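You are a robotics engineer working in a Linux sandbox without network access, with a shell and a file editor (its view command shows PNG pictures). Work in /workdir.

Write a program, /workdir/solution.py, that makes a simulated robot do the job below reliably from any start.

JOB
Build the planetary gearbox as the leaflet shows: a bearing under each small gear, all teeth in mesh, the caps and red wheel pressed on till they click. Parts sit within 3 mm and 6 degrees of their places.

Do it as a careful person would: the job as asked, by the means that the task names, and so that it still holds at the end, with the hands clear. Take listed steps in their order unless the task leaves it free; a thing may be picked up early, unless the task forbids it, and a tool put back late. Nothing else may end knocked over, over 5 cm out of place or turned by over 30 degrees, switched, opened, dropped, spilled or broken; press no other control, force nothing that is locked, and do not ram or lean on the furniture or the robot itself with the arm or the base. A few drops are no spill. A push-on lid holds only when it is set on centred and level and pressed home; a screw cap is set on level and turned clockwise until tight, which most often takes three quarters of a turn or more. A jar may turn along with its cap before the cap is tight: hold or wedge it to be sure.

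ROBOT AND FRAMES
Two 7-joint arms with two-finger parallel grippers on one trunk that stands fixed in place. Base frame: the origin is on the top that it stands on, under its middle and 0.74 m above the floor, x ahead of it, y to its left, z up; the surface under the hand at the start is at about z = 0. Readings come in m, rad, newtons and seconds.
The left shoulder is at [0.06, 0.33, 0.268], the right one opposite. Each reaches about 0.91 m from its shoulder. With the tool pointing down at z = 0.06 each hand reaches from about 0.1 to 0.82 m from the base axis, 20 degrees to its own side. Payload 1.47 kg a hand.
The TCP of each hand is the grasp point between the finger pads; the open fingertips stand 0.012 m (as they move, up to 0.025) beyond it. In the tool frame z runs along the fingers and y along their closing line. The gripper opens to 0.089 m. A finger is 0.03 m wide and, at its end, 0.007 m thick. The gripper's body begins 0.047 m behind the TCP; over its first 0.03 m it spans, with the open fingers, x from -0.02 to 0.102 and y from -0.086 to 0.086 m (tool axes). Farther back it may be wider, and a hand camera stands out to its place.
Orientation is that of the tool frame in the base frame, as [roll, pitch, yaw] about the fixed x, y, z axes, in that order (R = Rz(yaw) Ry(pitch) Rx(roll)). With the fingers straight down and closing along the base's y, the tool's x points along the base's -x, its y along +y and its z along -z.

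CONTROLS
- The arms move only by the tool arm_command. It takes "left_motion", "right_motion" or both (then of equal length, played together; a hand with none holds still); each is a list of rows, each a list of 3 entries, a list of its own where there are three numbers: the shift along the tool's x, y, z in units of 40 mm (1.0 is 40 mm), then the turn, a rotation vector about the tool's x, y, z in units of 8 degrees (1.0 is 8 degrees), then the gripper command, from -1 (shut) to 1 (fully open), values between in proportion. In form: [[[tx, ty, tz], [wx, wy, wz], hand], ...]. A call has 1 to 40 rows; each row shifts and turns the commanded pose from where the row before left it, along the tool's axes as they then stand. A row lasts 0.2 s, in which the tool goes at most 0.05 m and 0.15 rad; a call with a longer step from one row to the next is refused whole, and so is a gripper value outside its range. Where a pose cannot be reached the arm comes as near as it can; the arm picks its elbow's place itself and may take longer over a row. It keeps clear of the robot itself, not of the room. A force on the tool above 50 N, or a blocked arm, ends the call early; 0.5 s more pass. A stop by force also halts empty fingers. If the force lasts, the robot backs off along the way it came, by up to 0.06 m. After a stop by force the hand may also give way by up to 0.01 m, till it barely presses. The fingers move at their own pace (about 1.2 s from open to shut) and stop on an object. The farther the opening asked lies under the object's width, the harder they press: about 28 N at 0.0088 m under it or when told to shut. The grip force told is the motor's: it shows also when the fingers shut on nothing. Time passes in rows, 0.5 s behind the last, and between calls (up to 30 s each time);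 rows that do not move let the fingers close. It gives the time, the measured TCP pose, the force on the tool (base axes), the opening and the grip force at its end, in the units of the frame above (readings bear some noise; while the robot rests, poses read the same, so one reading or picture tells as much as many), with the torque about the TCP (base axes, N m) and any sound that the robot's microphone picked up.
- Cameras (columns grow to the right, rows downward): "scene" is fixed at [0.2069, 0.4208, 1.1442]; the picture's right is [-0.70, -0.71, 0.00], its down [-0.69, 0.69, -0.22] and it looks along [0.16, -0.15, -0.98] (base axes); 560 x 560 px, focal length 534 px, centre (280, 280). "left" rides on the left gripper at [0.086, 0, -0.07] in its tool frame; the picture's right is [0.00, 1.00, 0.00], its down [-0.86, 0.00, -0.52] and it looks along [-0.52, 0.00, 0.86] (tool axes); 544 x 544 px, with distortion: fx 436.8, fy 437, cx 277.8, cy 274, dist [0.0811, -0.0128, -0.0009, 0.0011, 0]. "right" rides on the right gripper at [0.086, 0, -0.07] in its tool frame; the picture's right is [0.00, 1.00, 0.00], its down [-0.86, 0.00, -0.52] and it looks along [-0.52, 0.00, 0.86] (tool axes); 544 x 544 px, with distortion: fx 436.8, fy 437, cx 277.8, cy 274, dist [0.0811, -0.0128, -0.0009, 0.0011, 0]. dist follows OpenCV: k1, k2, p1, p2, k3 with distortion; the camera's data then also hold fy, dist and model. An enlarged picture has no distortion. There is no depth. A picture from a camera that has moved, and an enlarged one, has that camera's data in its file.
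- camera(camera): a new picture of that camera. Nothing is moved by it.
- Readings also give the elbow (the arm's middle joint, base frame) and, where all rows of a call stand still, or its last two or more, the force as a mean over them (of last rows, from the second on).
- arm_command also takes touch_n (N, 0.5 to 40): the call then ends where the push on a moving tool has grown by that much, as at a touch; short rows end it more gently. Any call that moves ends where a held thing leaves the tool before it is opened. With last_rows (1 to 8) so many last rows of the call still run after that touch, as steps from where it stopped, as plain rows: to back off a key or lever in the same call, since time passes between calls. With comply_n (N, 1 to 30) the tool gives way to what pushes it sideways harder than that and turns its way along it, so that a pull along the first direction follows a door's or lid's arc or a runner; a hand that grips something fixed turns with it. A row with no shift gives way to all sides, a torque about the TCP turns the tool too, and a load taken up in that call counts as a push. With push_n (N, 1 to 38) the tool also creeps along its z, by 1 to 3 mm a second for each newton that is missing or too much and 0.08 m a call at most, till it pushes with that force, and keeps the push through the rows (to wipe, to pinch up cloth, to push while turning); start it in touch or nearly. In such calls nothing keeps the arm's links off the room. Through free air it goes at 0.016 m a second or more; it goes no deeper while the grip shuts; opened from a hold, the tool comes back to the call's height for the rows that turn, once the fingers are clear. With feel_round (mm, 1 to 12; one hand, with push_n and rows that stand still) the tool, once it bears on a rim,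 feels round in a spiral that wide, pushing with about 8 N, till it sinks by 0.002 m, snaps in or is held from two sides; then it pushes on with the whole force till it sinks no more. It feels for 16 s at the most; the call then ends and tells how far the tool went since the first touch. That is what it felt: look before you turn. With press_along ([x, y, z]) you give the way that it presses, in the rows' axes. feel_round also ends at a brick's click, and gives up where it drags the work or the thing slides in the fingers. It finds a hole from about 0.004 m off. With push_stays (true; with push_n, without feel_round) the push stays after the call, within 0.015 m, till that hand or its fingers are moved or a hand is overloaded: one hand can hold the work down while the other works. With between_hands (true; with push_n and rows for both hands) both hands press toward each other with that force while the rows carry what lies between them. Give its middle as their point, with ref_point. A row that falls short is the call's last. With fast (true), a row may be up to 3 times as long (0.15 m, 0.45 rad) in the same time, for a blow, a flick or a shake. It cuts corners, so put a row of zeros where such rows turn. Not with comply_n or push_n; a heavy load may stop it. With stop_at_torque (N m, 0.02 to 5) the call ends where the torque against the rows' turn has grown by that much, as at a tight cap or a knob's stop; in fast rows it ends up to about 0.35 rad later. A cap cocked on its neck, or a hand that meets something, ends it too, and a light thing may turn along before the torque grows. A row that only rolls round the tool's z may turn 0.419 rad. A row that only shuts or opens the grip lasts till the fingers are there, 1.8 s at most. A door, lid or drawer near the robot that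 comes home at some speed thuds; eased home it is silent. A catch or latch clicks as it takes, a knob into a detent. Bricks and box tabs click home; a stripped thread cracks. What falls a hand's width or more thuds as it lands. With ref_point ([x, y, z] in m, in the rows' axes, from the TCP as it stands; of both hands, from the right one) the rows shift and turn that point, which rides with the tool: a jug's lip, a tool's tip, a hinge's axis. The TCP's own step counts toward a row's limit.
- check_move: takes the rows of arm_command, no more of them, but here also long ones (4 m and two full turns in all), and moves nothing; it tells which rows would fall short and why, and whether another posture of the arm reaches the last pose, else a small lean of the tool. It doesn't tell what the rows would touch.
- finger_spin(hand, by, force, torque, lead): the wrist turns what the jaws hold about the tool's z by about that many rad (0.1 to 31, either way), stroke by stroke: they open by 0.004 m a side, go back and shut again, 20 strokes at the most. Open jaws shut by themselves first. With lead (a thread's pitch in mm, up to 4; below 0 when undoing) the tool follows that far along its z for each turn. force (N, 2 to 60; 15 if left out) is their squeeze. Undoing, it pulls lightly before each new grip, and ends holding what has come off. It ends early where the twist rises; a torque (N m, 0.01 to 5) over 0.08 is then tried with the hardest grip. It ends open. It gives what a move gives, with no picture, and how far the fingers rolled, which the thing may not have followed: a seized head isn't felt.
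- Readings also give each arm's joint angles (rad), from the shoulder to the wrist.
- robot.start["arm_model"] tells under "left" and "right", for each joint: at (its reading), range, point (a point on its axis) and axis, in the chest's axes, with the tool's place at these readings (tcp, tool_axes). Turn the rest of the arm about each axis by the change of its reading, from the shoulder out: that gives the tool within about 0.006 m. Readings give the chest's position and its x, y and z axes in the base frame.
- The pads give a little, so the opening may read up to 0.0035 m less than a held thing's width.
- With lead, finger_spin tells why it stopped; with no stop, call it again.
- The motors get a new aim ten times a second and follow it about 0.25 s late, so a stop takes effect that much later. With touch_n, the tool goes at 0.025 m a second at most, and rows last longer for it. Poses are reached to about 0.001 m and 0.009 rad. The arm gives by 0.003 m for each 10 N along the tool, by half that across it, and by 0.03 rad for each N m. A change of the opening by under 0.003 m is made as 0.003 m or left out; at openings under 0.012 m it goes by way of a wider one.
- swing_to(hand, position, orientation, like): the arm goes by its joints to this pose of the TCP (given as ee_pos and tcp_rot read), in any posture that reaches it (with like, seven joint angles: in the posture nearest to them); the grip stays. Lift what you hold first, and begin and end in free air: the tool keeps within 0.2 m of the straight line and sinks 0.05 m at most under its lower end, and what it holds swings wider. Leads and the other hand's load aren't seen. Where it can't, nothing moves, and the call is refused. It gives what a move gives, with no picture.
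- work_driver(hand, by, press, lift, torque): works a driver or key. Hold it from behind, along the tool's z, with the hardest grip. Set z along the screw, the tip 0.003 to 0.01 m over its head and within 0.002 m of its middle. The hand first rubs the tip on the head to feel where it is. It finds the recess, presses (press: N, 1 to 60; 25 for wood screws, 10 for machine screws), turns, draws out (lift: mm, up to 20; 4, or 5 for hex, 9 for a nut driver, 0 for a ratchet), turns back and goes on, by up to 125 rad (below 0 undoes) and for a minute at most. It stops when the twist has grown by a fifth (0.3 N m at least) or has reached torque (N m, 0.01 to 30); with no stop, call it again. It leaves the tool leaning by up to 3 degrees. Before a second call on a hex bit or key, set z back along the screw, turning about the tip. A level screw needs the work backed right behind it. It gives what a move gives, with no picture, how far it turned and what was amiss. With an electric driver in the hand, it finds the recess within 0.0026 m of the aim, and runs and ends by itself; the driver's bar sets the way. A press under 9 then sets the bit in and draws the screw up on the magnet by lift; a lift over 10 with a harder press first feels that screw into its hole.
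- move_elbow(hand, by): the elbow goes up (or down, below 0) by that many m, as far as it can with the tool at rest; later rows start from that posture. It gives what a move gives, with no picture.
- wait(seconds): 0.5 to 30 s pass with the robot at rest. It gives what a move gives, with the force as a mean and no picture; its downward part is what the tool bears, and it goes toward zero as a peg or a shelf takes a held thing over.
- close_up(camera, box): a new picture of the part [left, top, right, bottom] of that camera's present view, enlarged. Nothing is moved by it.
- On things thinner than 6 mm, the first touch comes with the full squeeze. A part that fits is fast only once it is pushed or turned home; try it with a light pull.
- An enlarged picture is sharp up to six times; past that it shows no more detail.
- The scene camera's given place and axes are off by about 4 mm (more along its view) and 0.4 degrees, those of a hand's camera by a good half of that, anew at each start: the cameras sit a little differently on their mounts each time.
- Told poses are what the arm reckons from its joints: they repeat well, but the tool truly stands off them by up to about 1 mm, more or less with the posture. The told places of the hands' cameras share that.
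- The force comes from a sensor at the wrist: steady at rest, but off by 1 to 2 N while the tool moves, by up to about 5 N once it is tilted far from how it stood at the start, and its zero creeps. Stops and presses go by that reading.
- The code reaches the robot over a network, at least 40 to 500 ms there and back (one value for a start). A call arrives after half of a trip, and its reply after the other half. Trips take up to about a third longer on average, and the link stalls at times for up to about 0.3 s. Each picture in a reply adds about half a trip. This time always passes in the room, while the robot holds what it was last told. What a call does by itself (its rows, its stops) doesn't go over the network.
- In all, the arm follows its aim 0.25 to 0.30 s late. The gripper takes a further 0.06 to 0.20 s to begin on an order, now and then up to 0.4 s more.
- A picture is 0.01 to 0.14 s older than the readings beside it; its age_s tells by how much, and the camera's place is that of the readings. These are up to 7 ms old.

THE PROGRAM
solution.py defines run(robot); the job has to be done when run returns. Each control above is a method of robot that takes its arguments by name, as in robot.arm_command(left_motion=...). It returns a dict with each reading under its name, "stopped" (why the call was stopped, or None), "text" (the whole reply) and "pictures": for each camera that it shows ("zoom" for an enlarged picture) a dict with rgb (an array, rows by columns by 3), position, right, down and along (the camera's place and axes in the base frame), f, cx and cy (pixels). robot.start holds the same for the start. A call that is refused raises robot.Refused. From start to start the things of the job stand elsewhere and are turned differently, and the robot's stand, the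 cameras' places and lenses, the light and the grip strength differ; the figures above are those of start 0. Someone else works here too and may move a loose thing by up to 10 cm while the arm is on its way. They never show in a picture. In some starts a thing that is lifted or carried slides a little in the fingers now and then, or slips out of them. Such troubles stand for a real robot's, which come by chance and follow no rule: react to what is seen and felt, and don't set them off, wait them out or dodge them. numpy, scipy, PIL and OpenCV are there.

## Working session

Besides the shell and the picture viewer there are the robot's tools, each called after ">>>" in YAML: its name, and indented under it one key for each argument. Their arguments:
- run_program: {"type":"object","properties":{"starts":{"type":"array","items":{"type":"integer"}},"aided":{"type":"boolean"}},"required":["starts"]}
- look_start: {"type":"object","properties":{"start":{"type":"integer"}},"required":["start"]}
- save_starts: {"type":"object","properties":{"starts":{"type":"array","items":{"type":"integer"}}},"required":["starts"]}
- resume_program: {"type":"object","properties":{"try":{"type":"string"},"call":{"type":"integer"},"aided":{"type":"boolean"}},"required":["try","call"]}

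Start 0 reads:
clock: 0.0
left_ee_pos: [0.4078, 0.4943, 0.2641]
left_tcp_rot: [3.142, 0.0, -3.142]
left_wrist_force: [0.0, 0.0, 0.0]
left_wrist_torque: [0.0, 0.0, 0.0]
left_finger_gap: 0.0887
left_gripper_force: 0.0
left_joint angles: [-0.976, -0.349, 0.471, 2.246, 0.166, 1.211, 2.555]
left_elbow: [0.0479, 0.2701, 0.5589]
right_ee_pos: [0.3865, 0.0653, 0.3485]
right_tcp_rot: [3.142, 0.0, -3.14]
right_wrist_force: [0.0, 0.0, 0.0]
right_wrist_torque: [0.0, 0.0, 0.0]
right_finger_gap: 0.0887
right_gripper_force: 0.1
right_joint angles: [0.791, 0.124, 0.098, 1.548, -0.012, 1.47, -2.253]
right_elbow: [0.1179, -0.264, 0.5521]
chest position: [-0.0001, -0.0, 0.2681]
chest axes: [[1.0, 0.0004, 0.0], [-0.0004, 1.0, 0.0], [0.0, 0.0, 1.0]]
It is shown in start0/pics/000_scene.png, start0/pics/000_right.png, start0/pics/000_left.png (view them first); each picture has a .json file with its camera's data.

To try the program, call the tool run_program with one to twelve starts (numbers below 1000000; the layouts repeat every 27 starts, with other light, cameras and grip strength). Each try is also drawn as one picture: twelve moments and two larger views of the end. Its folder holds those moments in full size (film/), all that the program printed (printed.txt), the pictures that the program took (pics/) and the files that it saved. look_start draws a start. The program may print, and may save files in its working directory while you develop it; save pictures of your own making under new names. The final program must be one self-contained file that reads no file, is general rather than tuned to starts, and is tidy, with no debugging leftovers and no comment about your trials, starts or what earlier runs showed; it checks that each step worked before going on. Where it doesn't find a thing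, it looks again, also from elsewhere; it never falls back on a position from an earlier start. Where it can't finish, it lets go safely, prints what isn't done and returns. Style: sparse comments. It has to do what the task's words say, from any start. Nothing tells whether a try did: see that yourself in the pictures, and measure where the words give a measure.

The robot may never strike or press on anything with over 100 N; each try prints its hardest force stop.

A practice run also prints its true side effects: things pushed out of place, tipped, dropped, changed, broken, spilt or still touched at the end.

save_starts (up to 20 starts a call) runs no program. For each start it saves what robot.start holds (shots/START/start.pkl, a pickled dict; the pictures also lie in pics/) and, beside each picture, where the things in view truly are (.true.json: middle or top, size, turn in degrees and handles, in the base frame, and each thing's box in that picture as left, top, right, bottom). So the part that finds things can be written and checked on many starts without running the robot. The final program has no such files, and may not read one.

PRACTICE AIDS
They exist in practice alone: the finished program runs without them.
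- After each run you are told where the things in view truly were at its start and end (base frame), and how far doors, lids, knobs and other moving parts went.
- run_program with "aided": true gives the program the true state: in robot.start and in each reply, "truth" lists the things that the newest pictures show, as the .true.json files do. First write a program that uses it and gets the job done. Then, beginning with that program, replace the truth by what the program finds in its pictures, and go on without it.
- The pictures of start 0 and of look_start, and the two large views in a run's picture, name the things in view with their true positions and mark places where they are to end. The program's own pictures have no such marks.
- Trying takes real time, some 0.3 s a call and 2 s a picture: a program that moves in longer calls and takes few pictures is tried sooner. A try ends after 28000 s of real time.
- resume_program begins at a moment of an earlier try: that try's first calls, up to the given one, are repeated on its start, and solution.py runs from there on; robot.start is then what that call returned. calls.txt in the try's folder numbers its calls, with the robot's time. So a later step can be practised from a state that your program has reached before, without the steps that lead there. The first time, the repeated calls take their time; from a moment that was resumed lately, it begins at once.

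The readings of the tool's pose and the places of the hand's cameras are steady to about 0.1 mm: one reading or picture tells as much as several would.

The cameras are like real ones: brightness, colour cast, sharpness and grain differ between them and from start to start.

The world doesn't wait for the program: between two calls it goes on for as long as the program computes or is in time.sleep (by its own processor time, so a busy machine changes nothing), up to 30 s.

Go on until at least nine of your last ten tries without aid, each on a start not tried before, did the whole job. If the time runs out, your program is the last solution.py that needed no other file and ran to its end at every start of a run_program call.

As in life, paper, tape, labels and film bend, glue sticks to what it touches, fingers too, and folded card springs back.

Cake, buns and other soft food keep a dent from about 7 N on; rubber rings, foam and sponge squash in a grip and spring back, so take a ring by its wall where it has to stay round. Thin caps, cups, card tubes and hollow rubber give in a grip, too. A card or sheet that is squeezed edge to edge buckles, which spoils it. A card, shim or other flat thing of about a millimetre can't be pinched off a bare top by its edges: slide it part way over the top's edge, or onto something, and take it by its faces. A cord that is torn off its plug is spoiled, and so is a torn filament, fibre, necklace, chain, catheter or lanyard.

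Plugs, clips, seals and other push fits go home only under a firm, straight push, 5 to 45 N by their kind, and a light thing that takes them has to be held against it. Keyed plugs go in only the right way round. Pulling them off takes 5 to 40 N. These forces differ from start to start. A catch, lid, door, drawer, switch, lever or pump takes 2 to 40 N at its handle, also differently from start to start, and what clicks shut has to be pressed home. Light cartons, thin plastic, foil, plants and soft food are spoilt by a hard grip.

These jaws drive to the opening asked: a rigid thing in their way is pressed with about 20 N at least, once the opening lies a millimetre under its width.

```bash
cd /workdir; ls -laR . | head -50; nproc; free -g; python3 -c "import numpy, scipy, cv2, PIL, sys; print(sys.version, numpy.__version__, scipy.__version__, cv2.__version__, PIL.__version__)"; cat start0/pics/*.json
```

```text
.:
total 16
drwxr-xr-x  4 agent agent 4096 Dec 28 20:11 .
drwxr-xr-x 22 root  root  4096 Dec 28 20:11 ..
drwxr-xr-x  2 agent agent 4096 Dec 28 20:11 pics
drwxr-xr-x  3 agent agent 4096 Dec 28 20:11 start0

./pics:
total 8
drwxr-xr-x 2 agent agent 4096 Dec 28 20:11 .
drwxr-xr-x 4 agent agent 4096 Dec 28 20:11 ..

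./start0:
total 12
drwxr-xr-x 3 agent agent 4096 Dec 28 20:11 .
drwxr-xr-x 4 agent agent 4096 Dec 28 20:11 ..
drwxr-xr-x 2 agent agent 4096 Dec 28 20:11 pics

./start0/pics:
total 1244
drwxr-xr-x 2 agent agent   4096 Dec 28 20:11 .
drwxr-xr-x 3 agent agent   4096 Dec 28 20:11 ..
-rw-r--r-- 1 agent agent    273 Jan  1  1970 000_left.json
-rw-r--r-- 1 agent agent 377343 Jan  1  1970 000_left.png
-rw-r--r-- 1 agent agent    273 Jan  1  1970 000_right.json
-rw-r--r-- 1 agent agent 453069 Jan  1  1970 000_right.png
-rw-r--r-- 1 agent agent    197 Jan  1  1970 000_scene.json
-rw-r--r-- 1 agent agent 413757 Jan  1  1970 000_scene.png
2
               total        used        free      shared  buff/cache   available
Mem:               3           0           3           0           0           3
Swap:              0           0           0
3.13.15 (main, Aug  5 2026, 12:25:43) [GCC 15.3.0] 2.3.5 1.16.1 4.12.0 12.3.0
{"position": [0.3227, 0.4947, 0.3354], "right": [-0.0025, 1.0, 0.0003], "down": [0.8565, 0.002, 0.5161], "along": [0.5161, 0.0016, -0.8565], "f": 436.8, "cx": 277.8, "cy": 274.0, "fy": 437.0, "dist": [0.0811, -0.0128, -0.0009, 0.0011, 0], "model": "radial", "age_s": 0.032}{"position": [0.3017, 0.0651, 0.4196], "right": [-0.0025, 1.0, 0.0004], "down": [0.8563, 0.002, 0.5165], "along": [0.5165, 0.0016, -0.8563], "f": 436.8, "cx": 277.8, "cy": 274.0, "fy": 437.0, "dist": [0.0811, -0.0128, -0.0009, 0.0011, 0], "model": "radial", "age_s": 0.045}{"position": [0.2069, 0.4208, 1.1442], "right": [-0.7038, -0.7104, 0.0], "down": [-0.693, 0.6866, -0.2198], "along": [0.1561, -0.1547, -0.9755], "f": 533.5, "cx": 280.0, "cy": 280.0, "age_s": 0.04}
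```

View /workdir/start0/pics/000_scene.png

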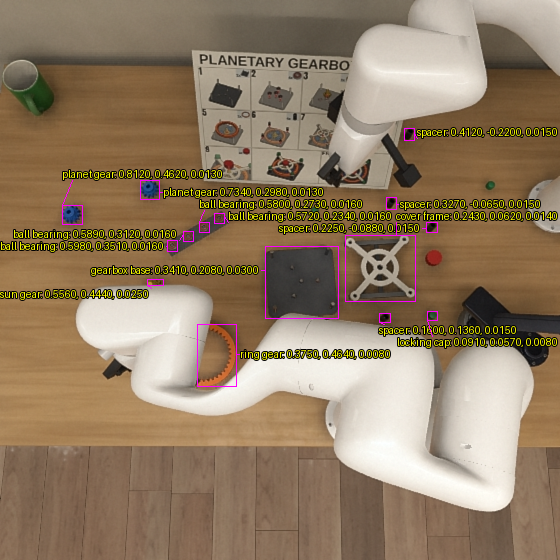

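View /workdir/start0/pics/000_right.png

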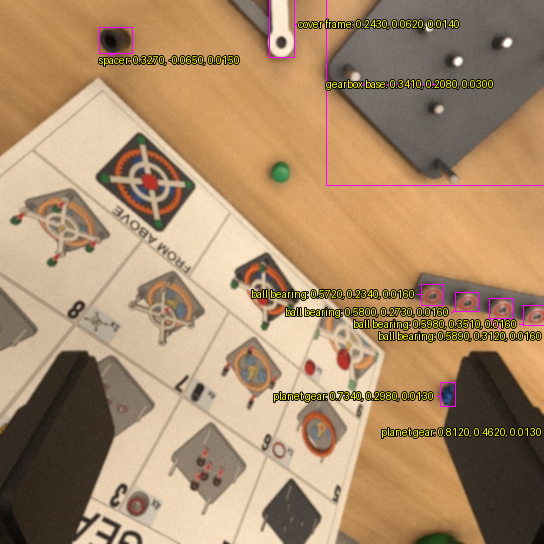

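View /workdir/start0/pics/000_left.png

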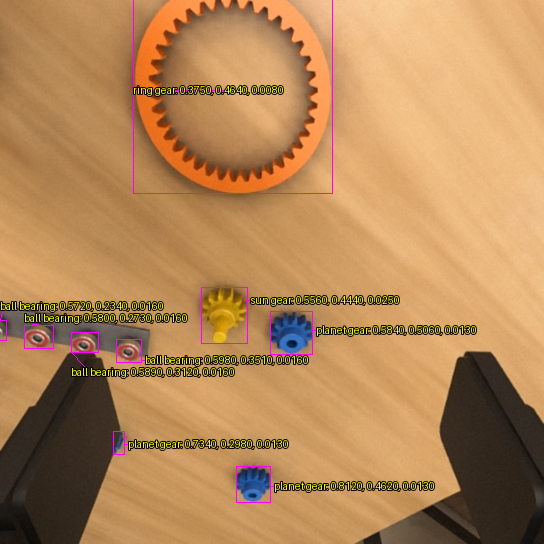

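>>> save_starts:
  starts: [0,1,2,3,4,5,6,7,8,9,10,11,12,13,14,15,16,17,18,19]

```text
shots/0: start.pkl, pics/000_scene.true.json, pics/000_right.true.json, pics/000_left.true.json
shots/1: start.pkl, pics/000_scene.true.json, pics/000_right.true.json, pics/000_left.true.json
shots/2: start.pkl, pics/000_scene.true.json, pics/000_right.true.json, pics/000_left.true.json
shots/3: start.pkl, pics/000_scene.true.json, pics/000_right.true.json, pics/000_left.true.json
shots/4: start.pkl, pics/000_scene.true.json, pics/000_right.true.json, pics/000_left.true.json
shots/5: start.pkl, pics/000_scene.true.json, pics/000_right.true.json, pics/000_left.true.json
shots/6: start.pkl, pics/000_scene.true.json, pics/000_right.true.json, pics/000_left.true.json
shots/7: start.pkl, pics/000_scene.true.json, pics/000_right.true.json, pics/000_left.true.json
shots/8: start.pkl, pics/000_scene.true.json, pics/000_right.true.json, pics/000_left.true.json
shots/9: start.pkl, pics/000_scene.true.json, pics/000_right.true.json, pics/000_left.true.json
shots/10: start.pkl, pics/000_scene.true.json, pics/000_right.true.json, pics/000_left.true.json
shots/11: start.pkl, pics/000_scene.true.json, pics/000_right.true.json, pics/000_left.true.json
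shots/12: start.pkl, pics/000_scene.true.json, pics/000_right.true.json, pics/000_left.true.json
shots/13: start.pkl, pics/000_scene.true.json, pics/000_right.true.json, pics/000_left.true.json
shots/14: start.pkl, pics/000_scene.true.json, pics/000_right.true.json, pics/000_left.true.json
shots/15: start.pkl, pics/000_scene.true.json, pics/000_right.true.json, pics/000_left.true.json
shots/16: start.pkl, pics/000_scene.true.json, pics/000_right.true.json, pics/000_left.true.json
shots/17: start.pkl, pics/000_scene.true.json, pics/000_right.true.json, pics/000_left.true.json
shots/18: start.pkl, pics/000_scene.true.json, pics/000_right.true.json, pics/000_left.true.json
shots/19: start.pkl, pics/000_scene.true.json, pics/000_right.true.json, pics/000_left.true.json
```

>>> save_starts:
  starts: [20,21,22,23,24,25,26]

```text
shots/20: start.pkl, pics/000_scene.true.json, pics/000_right.true.json, pics/000_left.true.json
shots/21: start.pkl, pics/000_scene.true.json, pics/000_right.true.json, pics/000_left.true.json
shots/22: start.pkl, pics/000_scene.true.json, pics/000_right.true.json, pics/000_left.true.json
shots/23: start.pkl, pics/000_scene.true.json, pics/000_right.true.json, pics/000_left.true.json
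shots/24: start.pkl, pics/000_scene.true.json, pics/000_right.true.json, pics/000_left.true.json
shots/25: start.pkl, pics/000_scene.true.json, pics/000_right.true.json, pics/000_left.true.json
shots/26: start.pkl, pics/000_scene.true.json, pics/000_right.true.json, pics/000_left.true.json
```

```bash
cd /workdir; ls shots/0/pics; cat shots/0/pics/000_scene.true.json; echo; cat shots/0/pics/000_left.true.json; echo; python3 -c "
import pickle
d=pickle.load(open('shots/0/start.pkl','rb'))
for k,v in d.items():
    if k=='pictures':
        for c,p in v.items(): print(c,{a:(b if a!='rgb' else b.shape) for a,b in p.items()})
    else: print(k,v)
"
```

```text
000_left.json
000_left.png
000_left.true.json
000_right.json
000_right.png
000_right.true.json
000_scene.json
000_scene.png
000_scene.true.json
{"time_s": 0.0, "things": [{"name": "gearbox base", "centre": [0.341, 0.208, 0.03], "size": [0.15, 0.15, 0.06], "yaw": 139.0, "tilt": 0, "foot_top_z": [0.0, 0.06], "box": [265, 246, 338, 318]}, {"name": "ball bearing", "centre": [0.598, 0.351, 0.016], "size": [0.022, 0.022, 0.007], "yaw": -103.0, "tilt": 0, "foot_top_z": [0.012, 0.019], "box": [167, 240, 177, 251]}, {"name": "ball bearing", "centre": [0.589, 0.312, 0.016], "size": [0.022, 0.022, 0.007], "yaw": -103.0, "tilt": 0, "foot_top_z": [0.012, 0.019], "box": [183, 231, 193, 241]}, {"name": "ball bearing", "centre": [0.58, 0.273, 0.016], "size": [0.022, 0.022, 0.007], "yaw": -103.0, "tilt": 0, "foot_top_z": [0.012, 0.019], "box": [199, 222, 209, 232]}, {"name": "ball bearing", "centre": [0.572, 0.234, 0.016], "size": [0.022, 0.022, 0.007], "yaw": -103.0, "tilt": 0, "foot_top_z": [0.012, 0.019], "box": [214, 213, 224, 223]}, {"name": "sun gear", "centre": [0.556, 0.444, 0.025], "size": [0.041, 0.041, 0.05], "yaw": -54.0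, "tilt": 0, "foot_top_z": [0.0, 0.05], "box": [147, 279, 163, 285]}, {"name": "planet gear", "centre": [0.812, 0.462, 0.013], "size": [0.041, 0.041, 0.025], "yaw": -166.0, "tilt": 0, "foot_top_z": [0.0, 0.025], "box": [62, 205, 82, 224]}, {"name": "planet gear", "centre": [0.734, 0.298, 0.013], "size": [0.041, 0.041, 0.025], "yaw": -172.0, "tilt": 0, "foot_top_z": [0.0, 0.025], "box": [140, 180, 159, 199]}, {"name": "planet gear", "centre": [0.584, 0.506, 0.013], "size": [0.041, 0.041, 0.025], "yaw": -40.0, "tilt": 0, "foot_top_z": [0.0, 0.025]}, {"name": "ring gear", "centre": [0.375, 0.464, 0.008], "size": [0.132, 0.132, 0.016], "yaw": 51.0, "tilt": 0, "foot_top_z": [0.0, 0.016], "box": [197, 324, 236, 386]}, {"name": "spacer", "centre": [0.16, 0.136, 0.015], "size": [0.016, 0.016, 0.029], "yaw": 133.0, "tilt": 0, "foot_top_z": [0.0, 0.029], "box": [379, 313, 390, 322]}, {"name": "spacer", "centre": [0.327, -0.065, 0.015], "size": [0.016, 0.016, 0.029], "yaw": 97.0, "tilt": 0, "foot_top_z": [0.0, 0.029], "box": [386, 197, 396, 209]}, {"name": "spacer", "centre": [0.225, -0.088, 0.015], "size": [0.016, 0.016, 0.029], "yaw": 154.0, "tilt": 0, "foot_top_z": [0.0, 0.029], "box": [426, 222, 437, 232]}, {"name": "spacer", "centre": [0.412, -0.22, 0.015], "size": [0.016, 0.016, 0.029], "yaw": 121.0, "tilt": 0, "foot_top_z": [0.0, 0.029], "box": [404, 128, 414, 140]}, {"name": "cover frame", "centre": [0.243, 0.062, 0.014], "size": [0.14, 0.14, 0.008], "yaw": -131.0, "tilt": 0, "foot_top_z": [0.01, 0.018], "box": [345, 235, 415, 301]}, {"name": "locking cap", "centre": [0.091, 0.057, 0.008], "size": [0.018, 0.018, 0.016], "yaw": 145.0, "tilt": 0, "foot_top_z": [0.0, 0.016], "box": [427, 311, 437, 320]}]}
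{"time_s": 0.0, "things": [{"name": "gearbox base", "centre": [0.341, 0.208, 0.03], "size": [0.15, 0.15, 0.06], "yaw": 139.0, "tilt": 0, "foot_top_z": [0.0, 0.06]}, {"name": "ball bearing", "centre": [0.598, 0.351, 0.016], "size": [0.022, 0.022, 0.007], "yaw": -103.0, "tilt": 0, "foot_top_z": [0.012, 0.019], "box": [116, 339, 141, 362]}, {"name": "ball bearing", "centre": [0.589, 0.312, 0.016], "size": [0.022, 0.022, 0.007], "yaw": -103.0, "tilt": 0, "foot_top_z": [0.012, 0.019], "box": [71, 332, 98, 352]}, {"name": "ball bearing", "centre": [0.58, 0.273, 0.016], "size": [0.022, 0.022, 0.007], "yaw": -103.0, "tilt": 0, "foot_top_z": [0.012, 0.019], "box": [24, 325, 53, 348]}, {"name": "ball bearing", "centre": [0.572, 0.234, 0.016], "size": [0.022, 0.022, 0.007], "yaw": -103.0, "tilt": 0, "foot_top_z": [0.012, 0.019], "box": [-2, 320, 6, 340]}, {"name": "sun gear", "centre": [0.556, 0.444, 0.025], "size": [0.041, 0.041, 0.05], "yaw": -54.0, "tilt": 0, "foot_top_z": [0.0, 0.05], "box": [201, 287, 247, 343]}, {"name": "planet gear", "centre": [0.812, 0.462, 0.013], "size": [0.041, 0.041, 0.025], "yaw": -166.0, "tilt": 0, "foot_top_z": [0.0, 0.025], "box": [236, 466, 270, 502]}, {"name": "planet gear", "centre": [0.734, 0.298, 0.013], "size": [0.041, 0.041, 0.025], "yaw": -172.0, "tilt": 0, "foot_top_z": [0.0, 0.025], "box": [113, 431, 124, 454]}, {"name": "planet gear", "centre": [0.584, 0.506, 0.013], "size": [0.041, 0.041, 0.025], "yaw": -40.0, "tilt": 0, "foot_top_z": [0.0, 0.025], "box": [270, 311, 312, 354]}, {"name": "ring gear", "centre": [0.375, 0.464, 0.008], "size": [0.132, 0.132, 0.016], "yaw": 51.0, "tilt": 0, "foot_top_z": [0.0, 0.016], "box": [133, -9, 332, 193]}, {"name": "spacer", "centre": [0.16, 0.136, 0.015], "size": [0.016, 0.016, 0.029], "yaw": 133.0,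 "tilt": 0, "foot_top_z": [0.0, 0.029]}, {"name": "spacer", "centre": [0.327, -0.065, 0.015], "size": [0.016, 0.016, 0.029], "yaw": 97.0, "tilt": 0, "foot_top_z": [0.0, 0.029]}, {"name": "spacer", "centre": [0.225, -0.088, 0.015], "size": [0.016, 0.016, 0.029], "yaw": 154.0, "tilt": 0, "foot_top_z": [0.0, 0.029]}, {"name": "spacer", "centre": [0.412, -0.22, 0.015], "size": [0.016, 0.016, 0.029], "yaw": 121.0, "tilt": 0, "foot_top_z": [0.0, 0.029]}, {"name": "cover frame", "centre": [0.243, 0.062, 0.014], "size": [0.14, 0.14, 0.008], "yaw": -131.0, "tilt": 0, "foot_top_z": [0.01, 0.018]}, {"name": "locking cap", "centre": [0.091, 0.057, 0.008], "size": [0.018, 0.018, 0.016], "yaw": 145.0, "tilt": 0, "foot_top_z": [0.0, 0.016]}]}
stopped None
text clock: 0.0
left_ee_pos: [0.4078, 0.4943, 0.2641]
left_tcp_rot: [3.142, 0.0, -3.142]
left_wrist_force: [0.0, 0.0, 0.0]
left_wrist_torque: [0.0, 0.0, 0.0]
left_finger_gap: 0.0887
left_gripper_force: 0.0
left_joint angles: [-0.976, -0.349, 0.471, 2.246, 0.166, 1.211, 2.555]
left_elbow: [0.0479, 0.2701, 0.5589]
right_ee_pos: [0.3865, 0.0653, 0.3485]
right_tcp_rot: [3.142, 0.0, -3.14]
right_wrist_force: [0.0, 0.0, 0.0]
right_wrist_torque: [0.0, 0.0, 0.0]
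right_finger_gap: 0.0887
right_gripper_force: 0.1
right_joint angles: [0.791, 0.124, 0.098, 1.548, -0.012, 1.47, -2.253]
right_elbow: [0.1179, -0.264, 0.5521]
chest position: [-0.0001, -0.0, 0.2681]
chest axes: [[1.0, 0.0004, 0.0], [-0.0004, 1.0, 0.0], [0.0, 0.0, 1.0]]
clock 0.0
left_ee_pos [0.4078, 0.4943, 0.2641]
left_tcp_rot [3.142, 0.0, -3.142]
left_wrist_force [0.0, 0.0, 0.0]
left_wrist_torque [0.0, 0.0, 0.0]
left_finger_gap 0.0887
left_gripper_force 0.0
left_joint angles [-0.976, -0.349, 0.471, 2.246, 0.166, 1.211, 2.555]
left_elbow [0.0479, 0.2701, 0.5589]
right_ee_pos [0.3865, 0.0653, 0.3485]
right_tcp_rot [3.142, 0.0, -3.14]
right_wrist_force [0.0, 0.0, 0.0]
right_wrist_torque [0.0, 0.0, 0.0]
right_finger_gap 0.0887
right_gripper_force 0.1
right_joint angles [0.791, 0.124, 0.098, 1.548, -0.012, 1.47, -2.253]
right_elbow [0.1179, -0.264, 0.5521]
chest position [-0.0001, -0.0, 0.2681]
chest axes [[1.0, 0.0004, 0.0], [-0.0004, 1.0, 0.0], [0.0, 0.0, 1.0]]
scene {'position': array([0.2069, 0.4208, 1.1442]), 'right': array([-0.7038, -0.7104,  0.    ]), 'down': array([-0.693 ,  0.6866, -0.2198]), 'along': array([ 0.1561, -0.1547, -0.9755]), 'f': 533.5, 'cx': 280.0, 'cy': 280.0, 'age_s': 0.04, 'rgb': (560, 560, 3)}
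right {'position': array([0.3017, 0.0651, 0.4196]), 'right': array([-2.5e-03,  1.0e+00,  4.0e-04]), 'down': array([0.8563, 0.002 , 0.5165]), 'along': array([ 0.5165,  0.0016, -0.8563]), 'f': 436.8, 'cx': 277.8, 'cy': 274.0, 'fy': 437.0, 'dist': array([ 0.0811, -0.0128, -0.0009,  0.0011,  0.    ]), 'model': 'radial', 'age_s': 0.045, 'rgb': (544, 544, 3)}
left {'position': array([0.3227, 0.4947, 0.3354]), 'right': array([-2.5e-03,  1.0e+00,  3.0e-04]), 'down': array([0.8565, 0.002 , 0.5161]), 'along': array([ 0.5161,  0.0016, -0.8565]), 'f': 436.8, 'cx': 277.8, 'cy': 274.0, 'fy': 437.0, 'dist': array([ 0.0811, -0.0128, -0.0009,  0.0011,  0.    ]), 'model': 'radial', 'age_s': 0.032, 'rgb': (544, 544, 3)}
arm_model {'left': {'at': [-0.97564, -0.34872, 0.47194, 2.24694, 0.1665, 1.21196, 2.55481], 'range': [[-3.05433, 3.05433], [-2.02458, 2.05949], [-3.05433, 3.05433], [-0.05236, 3.15905], [-3.05433, 3.05433], [-1.65806, 3.10669], [-3.05433, 3.05433]], 'point': [[0.06, 0.33, 0.0], [0.06, 0.33, 0.0], [0.0039, 0.2471, 0.2754], [0.0483, 0.2701, 0.2914], [0.3447, 0.452, 0.2428], [0.3447, 0.452, 0.2428], [0.408, 0.4941, 0.1458]], 'axis': [[0.0, 0.0, -1.0], [-0.828, 0.5607, 0.0], [0.1916, 0.2829, -0.9398], [-0.4979, 0.8532, 0.1553], [-0.7796, -0.5188, 0.3507], [-0.5539, 0.8326, 0.0002], [-0.0002, -0.0004, 1.0]], 'slides': [False, False, False, False, False, False, False], 'tcp': [0.4081, 0.4941, -0.0039], 'tool_axes': [[-1.0, -0.0003, -0.0002], [-0.0003, 1.0, 0.0004], [0.0002, 0.0004, -1.0]]}, 'right': {'at': [0.79081, 0.12339, 0.09774, 1.54828, -0.01239, 1.46974, -2.25305], 'range': [[-3.05433, 3.05433], [-2.02458, 2.05949], [-3.05433, 3.05433], [-0.05236, 3.15905], [-3.05433, 3.05433], [-1.65806, 3.10669], [-3.05433, 3.05433]], 'point': [[0.06, -0.33, 0.0], [0.06, -0.33, 0.0], [0.0854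, -0.3044, 0.2908], [0.1182, -0.2639, 0.2844], [0.3386, 0.0061, 0.3272], [0.3386, 0.0061, 0.3272], [0.3865, 0.0652, 0.2302]], 'axis': [[0.0, 0.0, 1.0], [-0.7109, 0.7033, 0.0], [0.0866, 0.0875, 0.9924], [-0.7756, 0.6311, 0.012], [0.6271, 0.7725, -0.1002], [-0.7764, 0.6302, -0.0004], [0.0007, 0.0002, -1.0]], 'slides': [False, False, False, False, False, False, False], 'tcp': [0.3866, 0.0652, 0.0804], 'tool_axes': [[-1.0, -0.0005, -0.0007], [-0.0005, 1.0, 0.0002], [0.0007, 0.0002, -1.0]]}}
```

```bash
cd /workdir; mkdir -p tmp; python3 -c "
from PIL import Image
for k in range(3):
    im=Image.new('RGB',(560*3,560*3))
    for i in range(9):
        im.paste(Image.open(f'shots/{k*9+i}/pics/000_scene.png'),(560*(i%3),560*(i//3)))
    im.save(f'tmp/scenes{k}.png')
"
```

```text
(no output)
```

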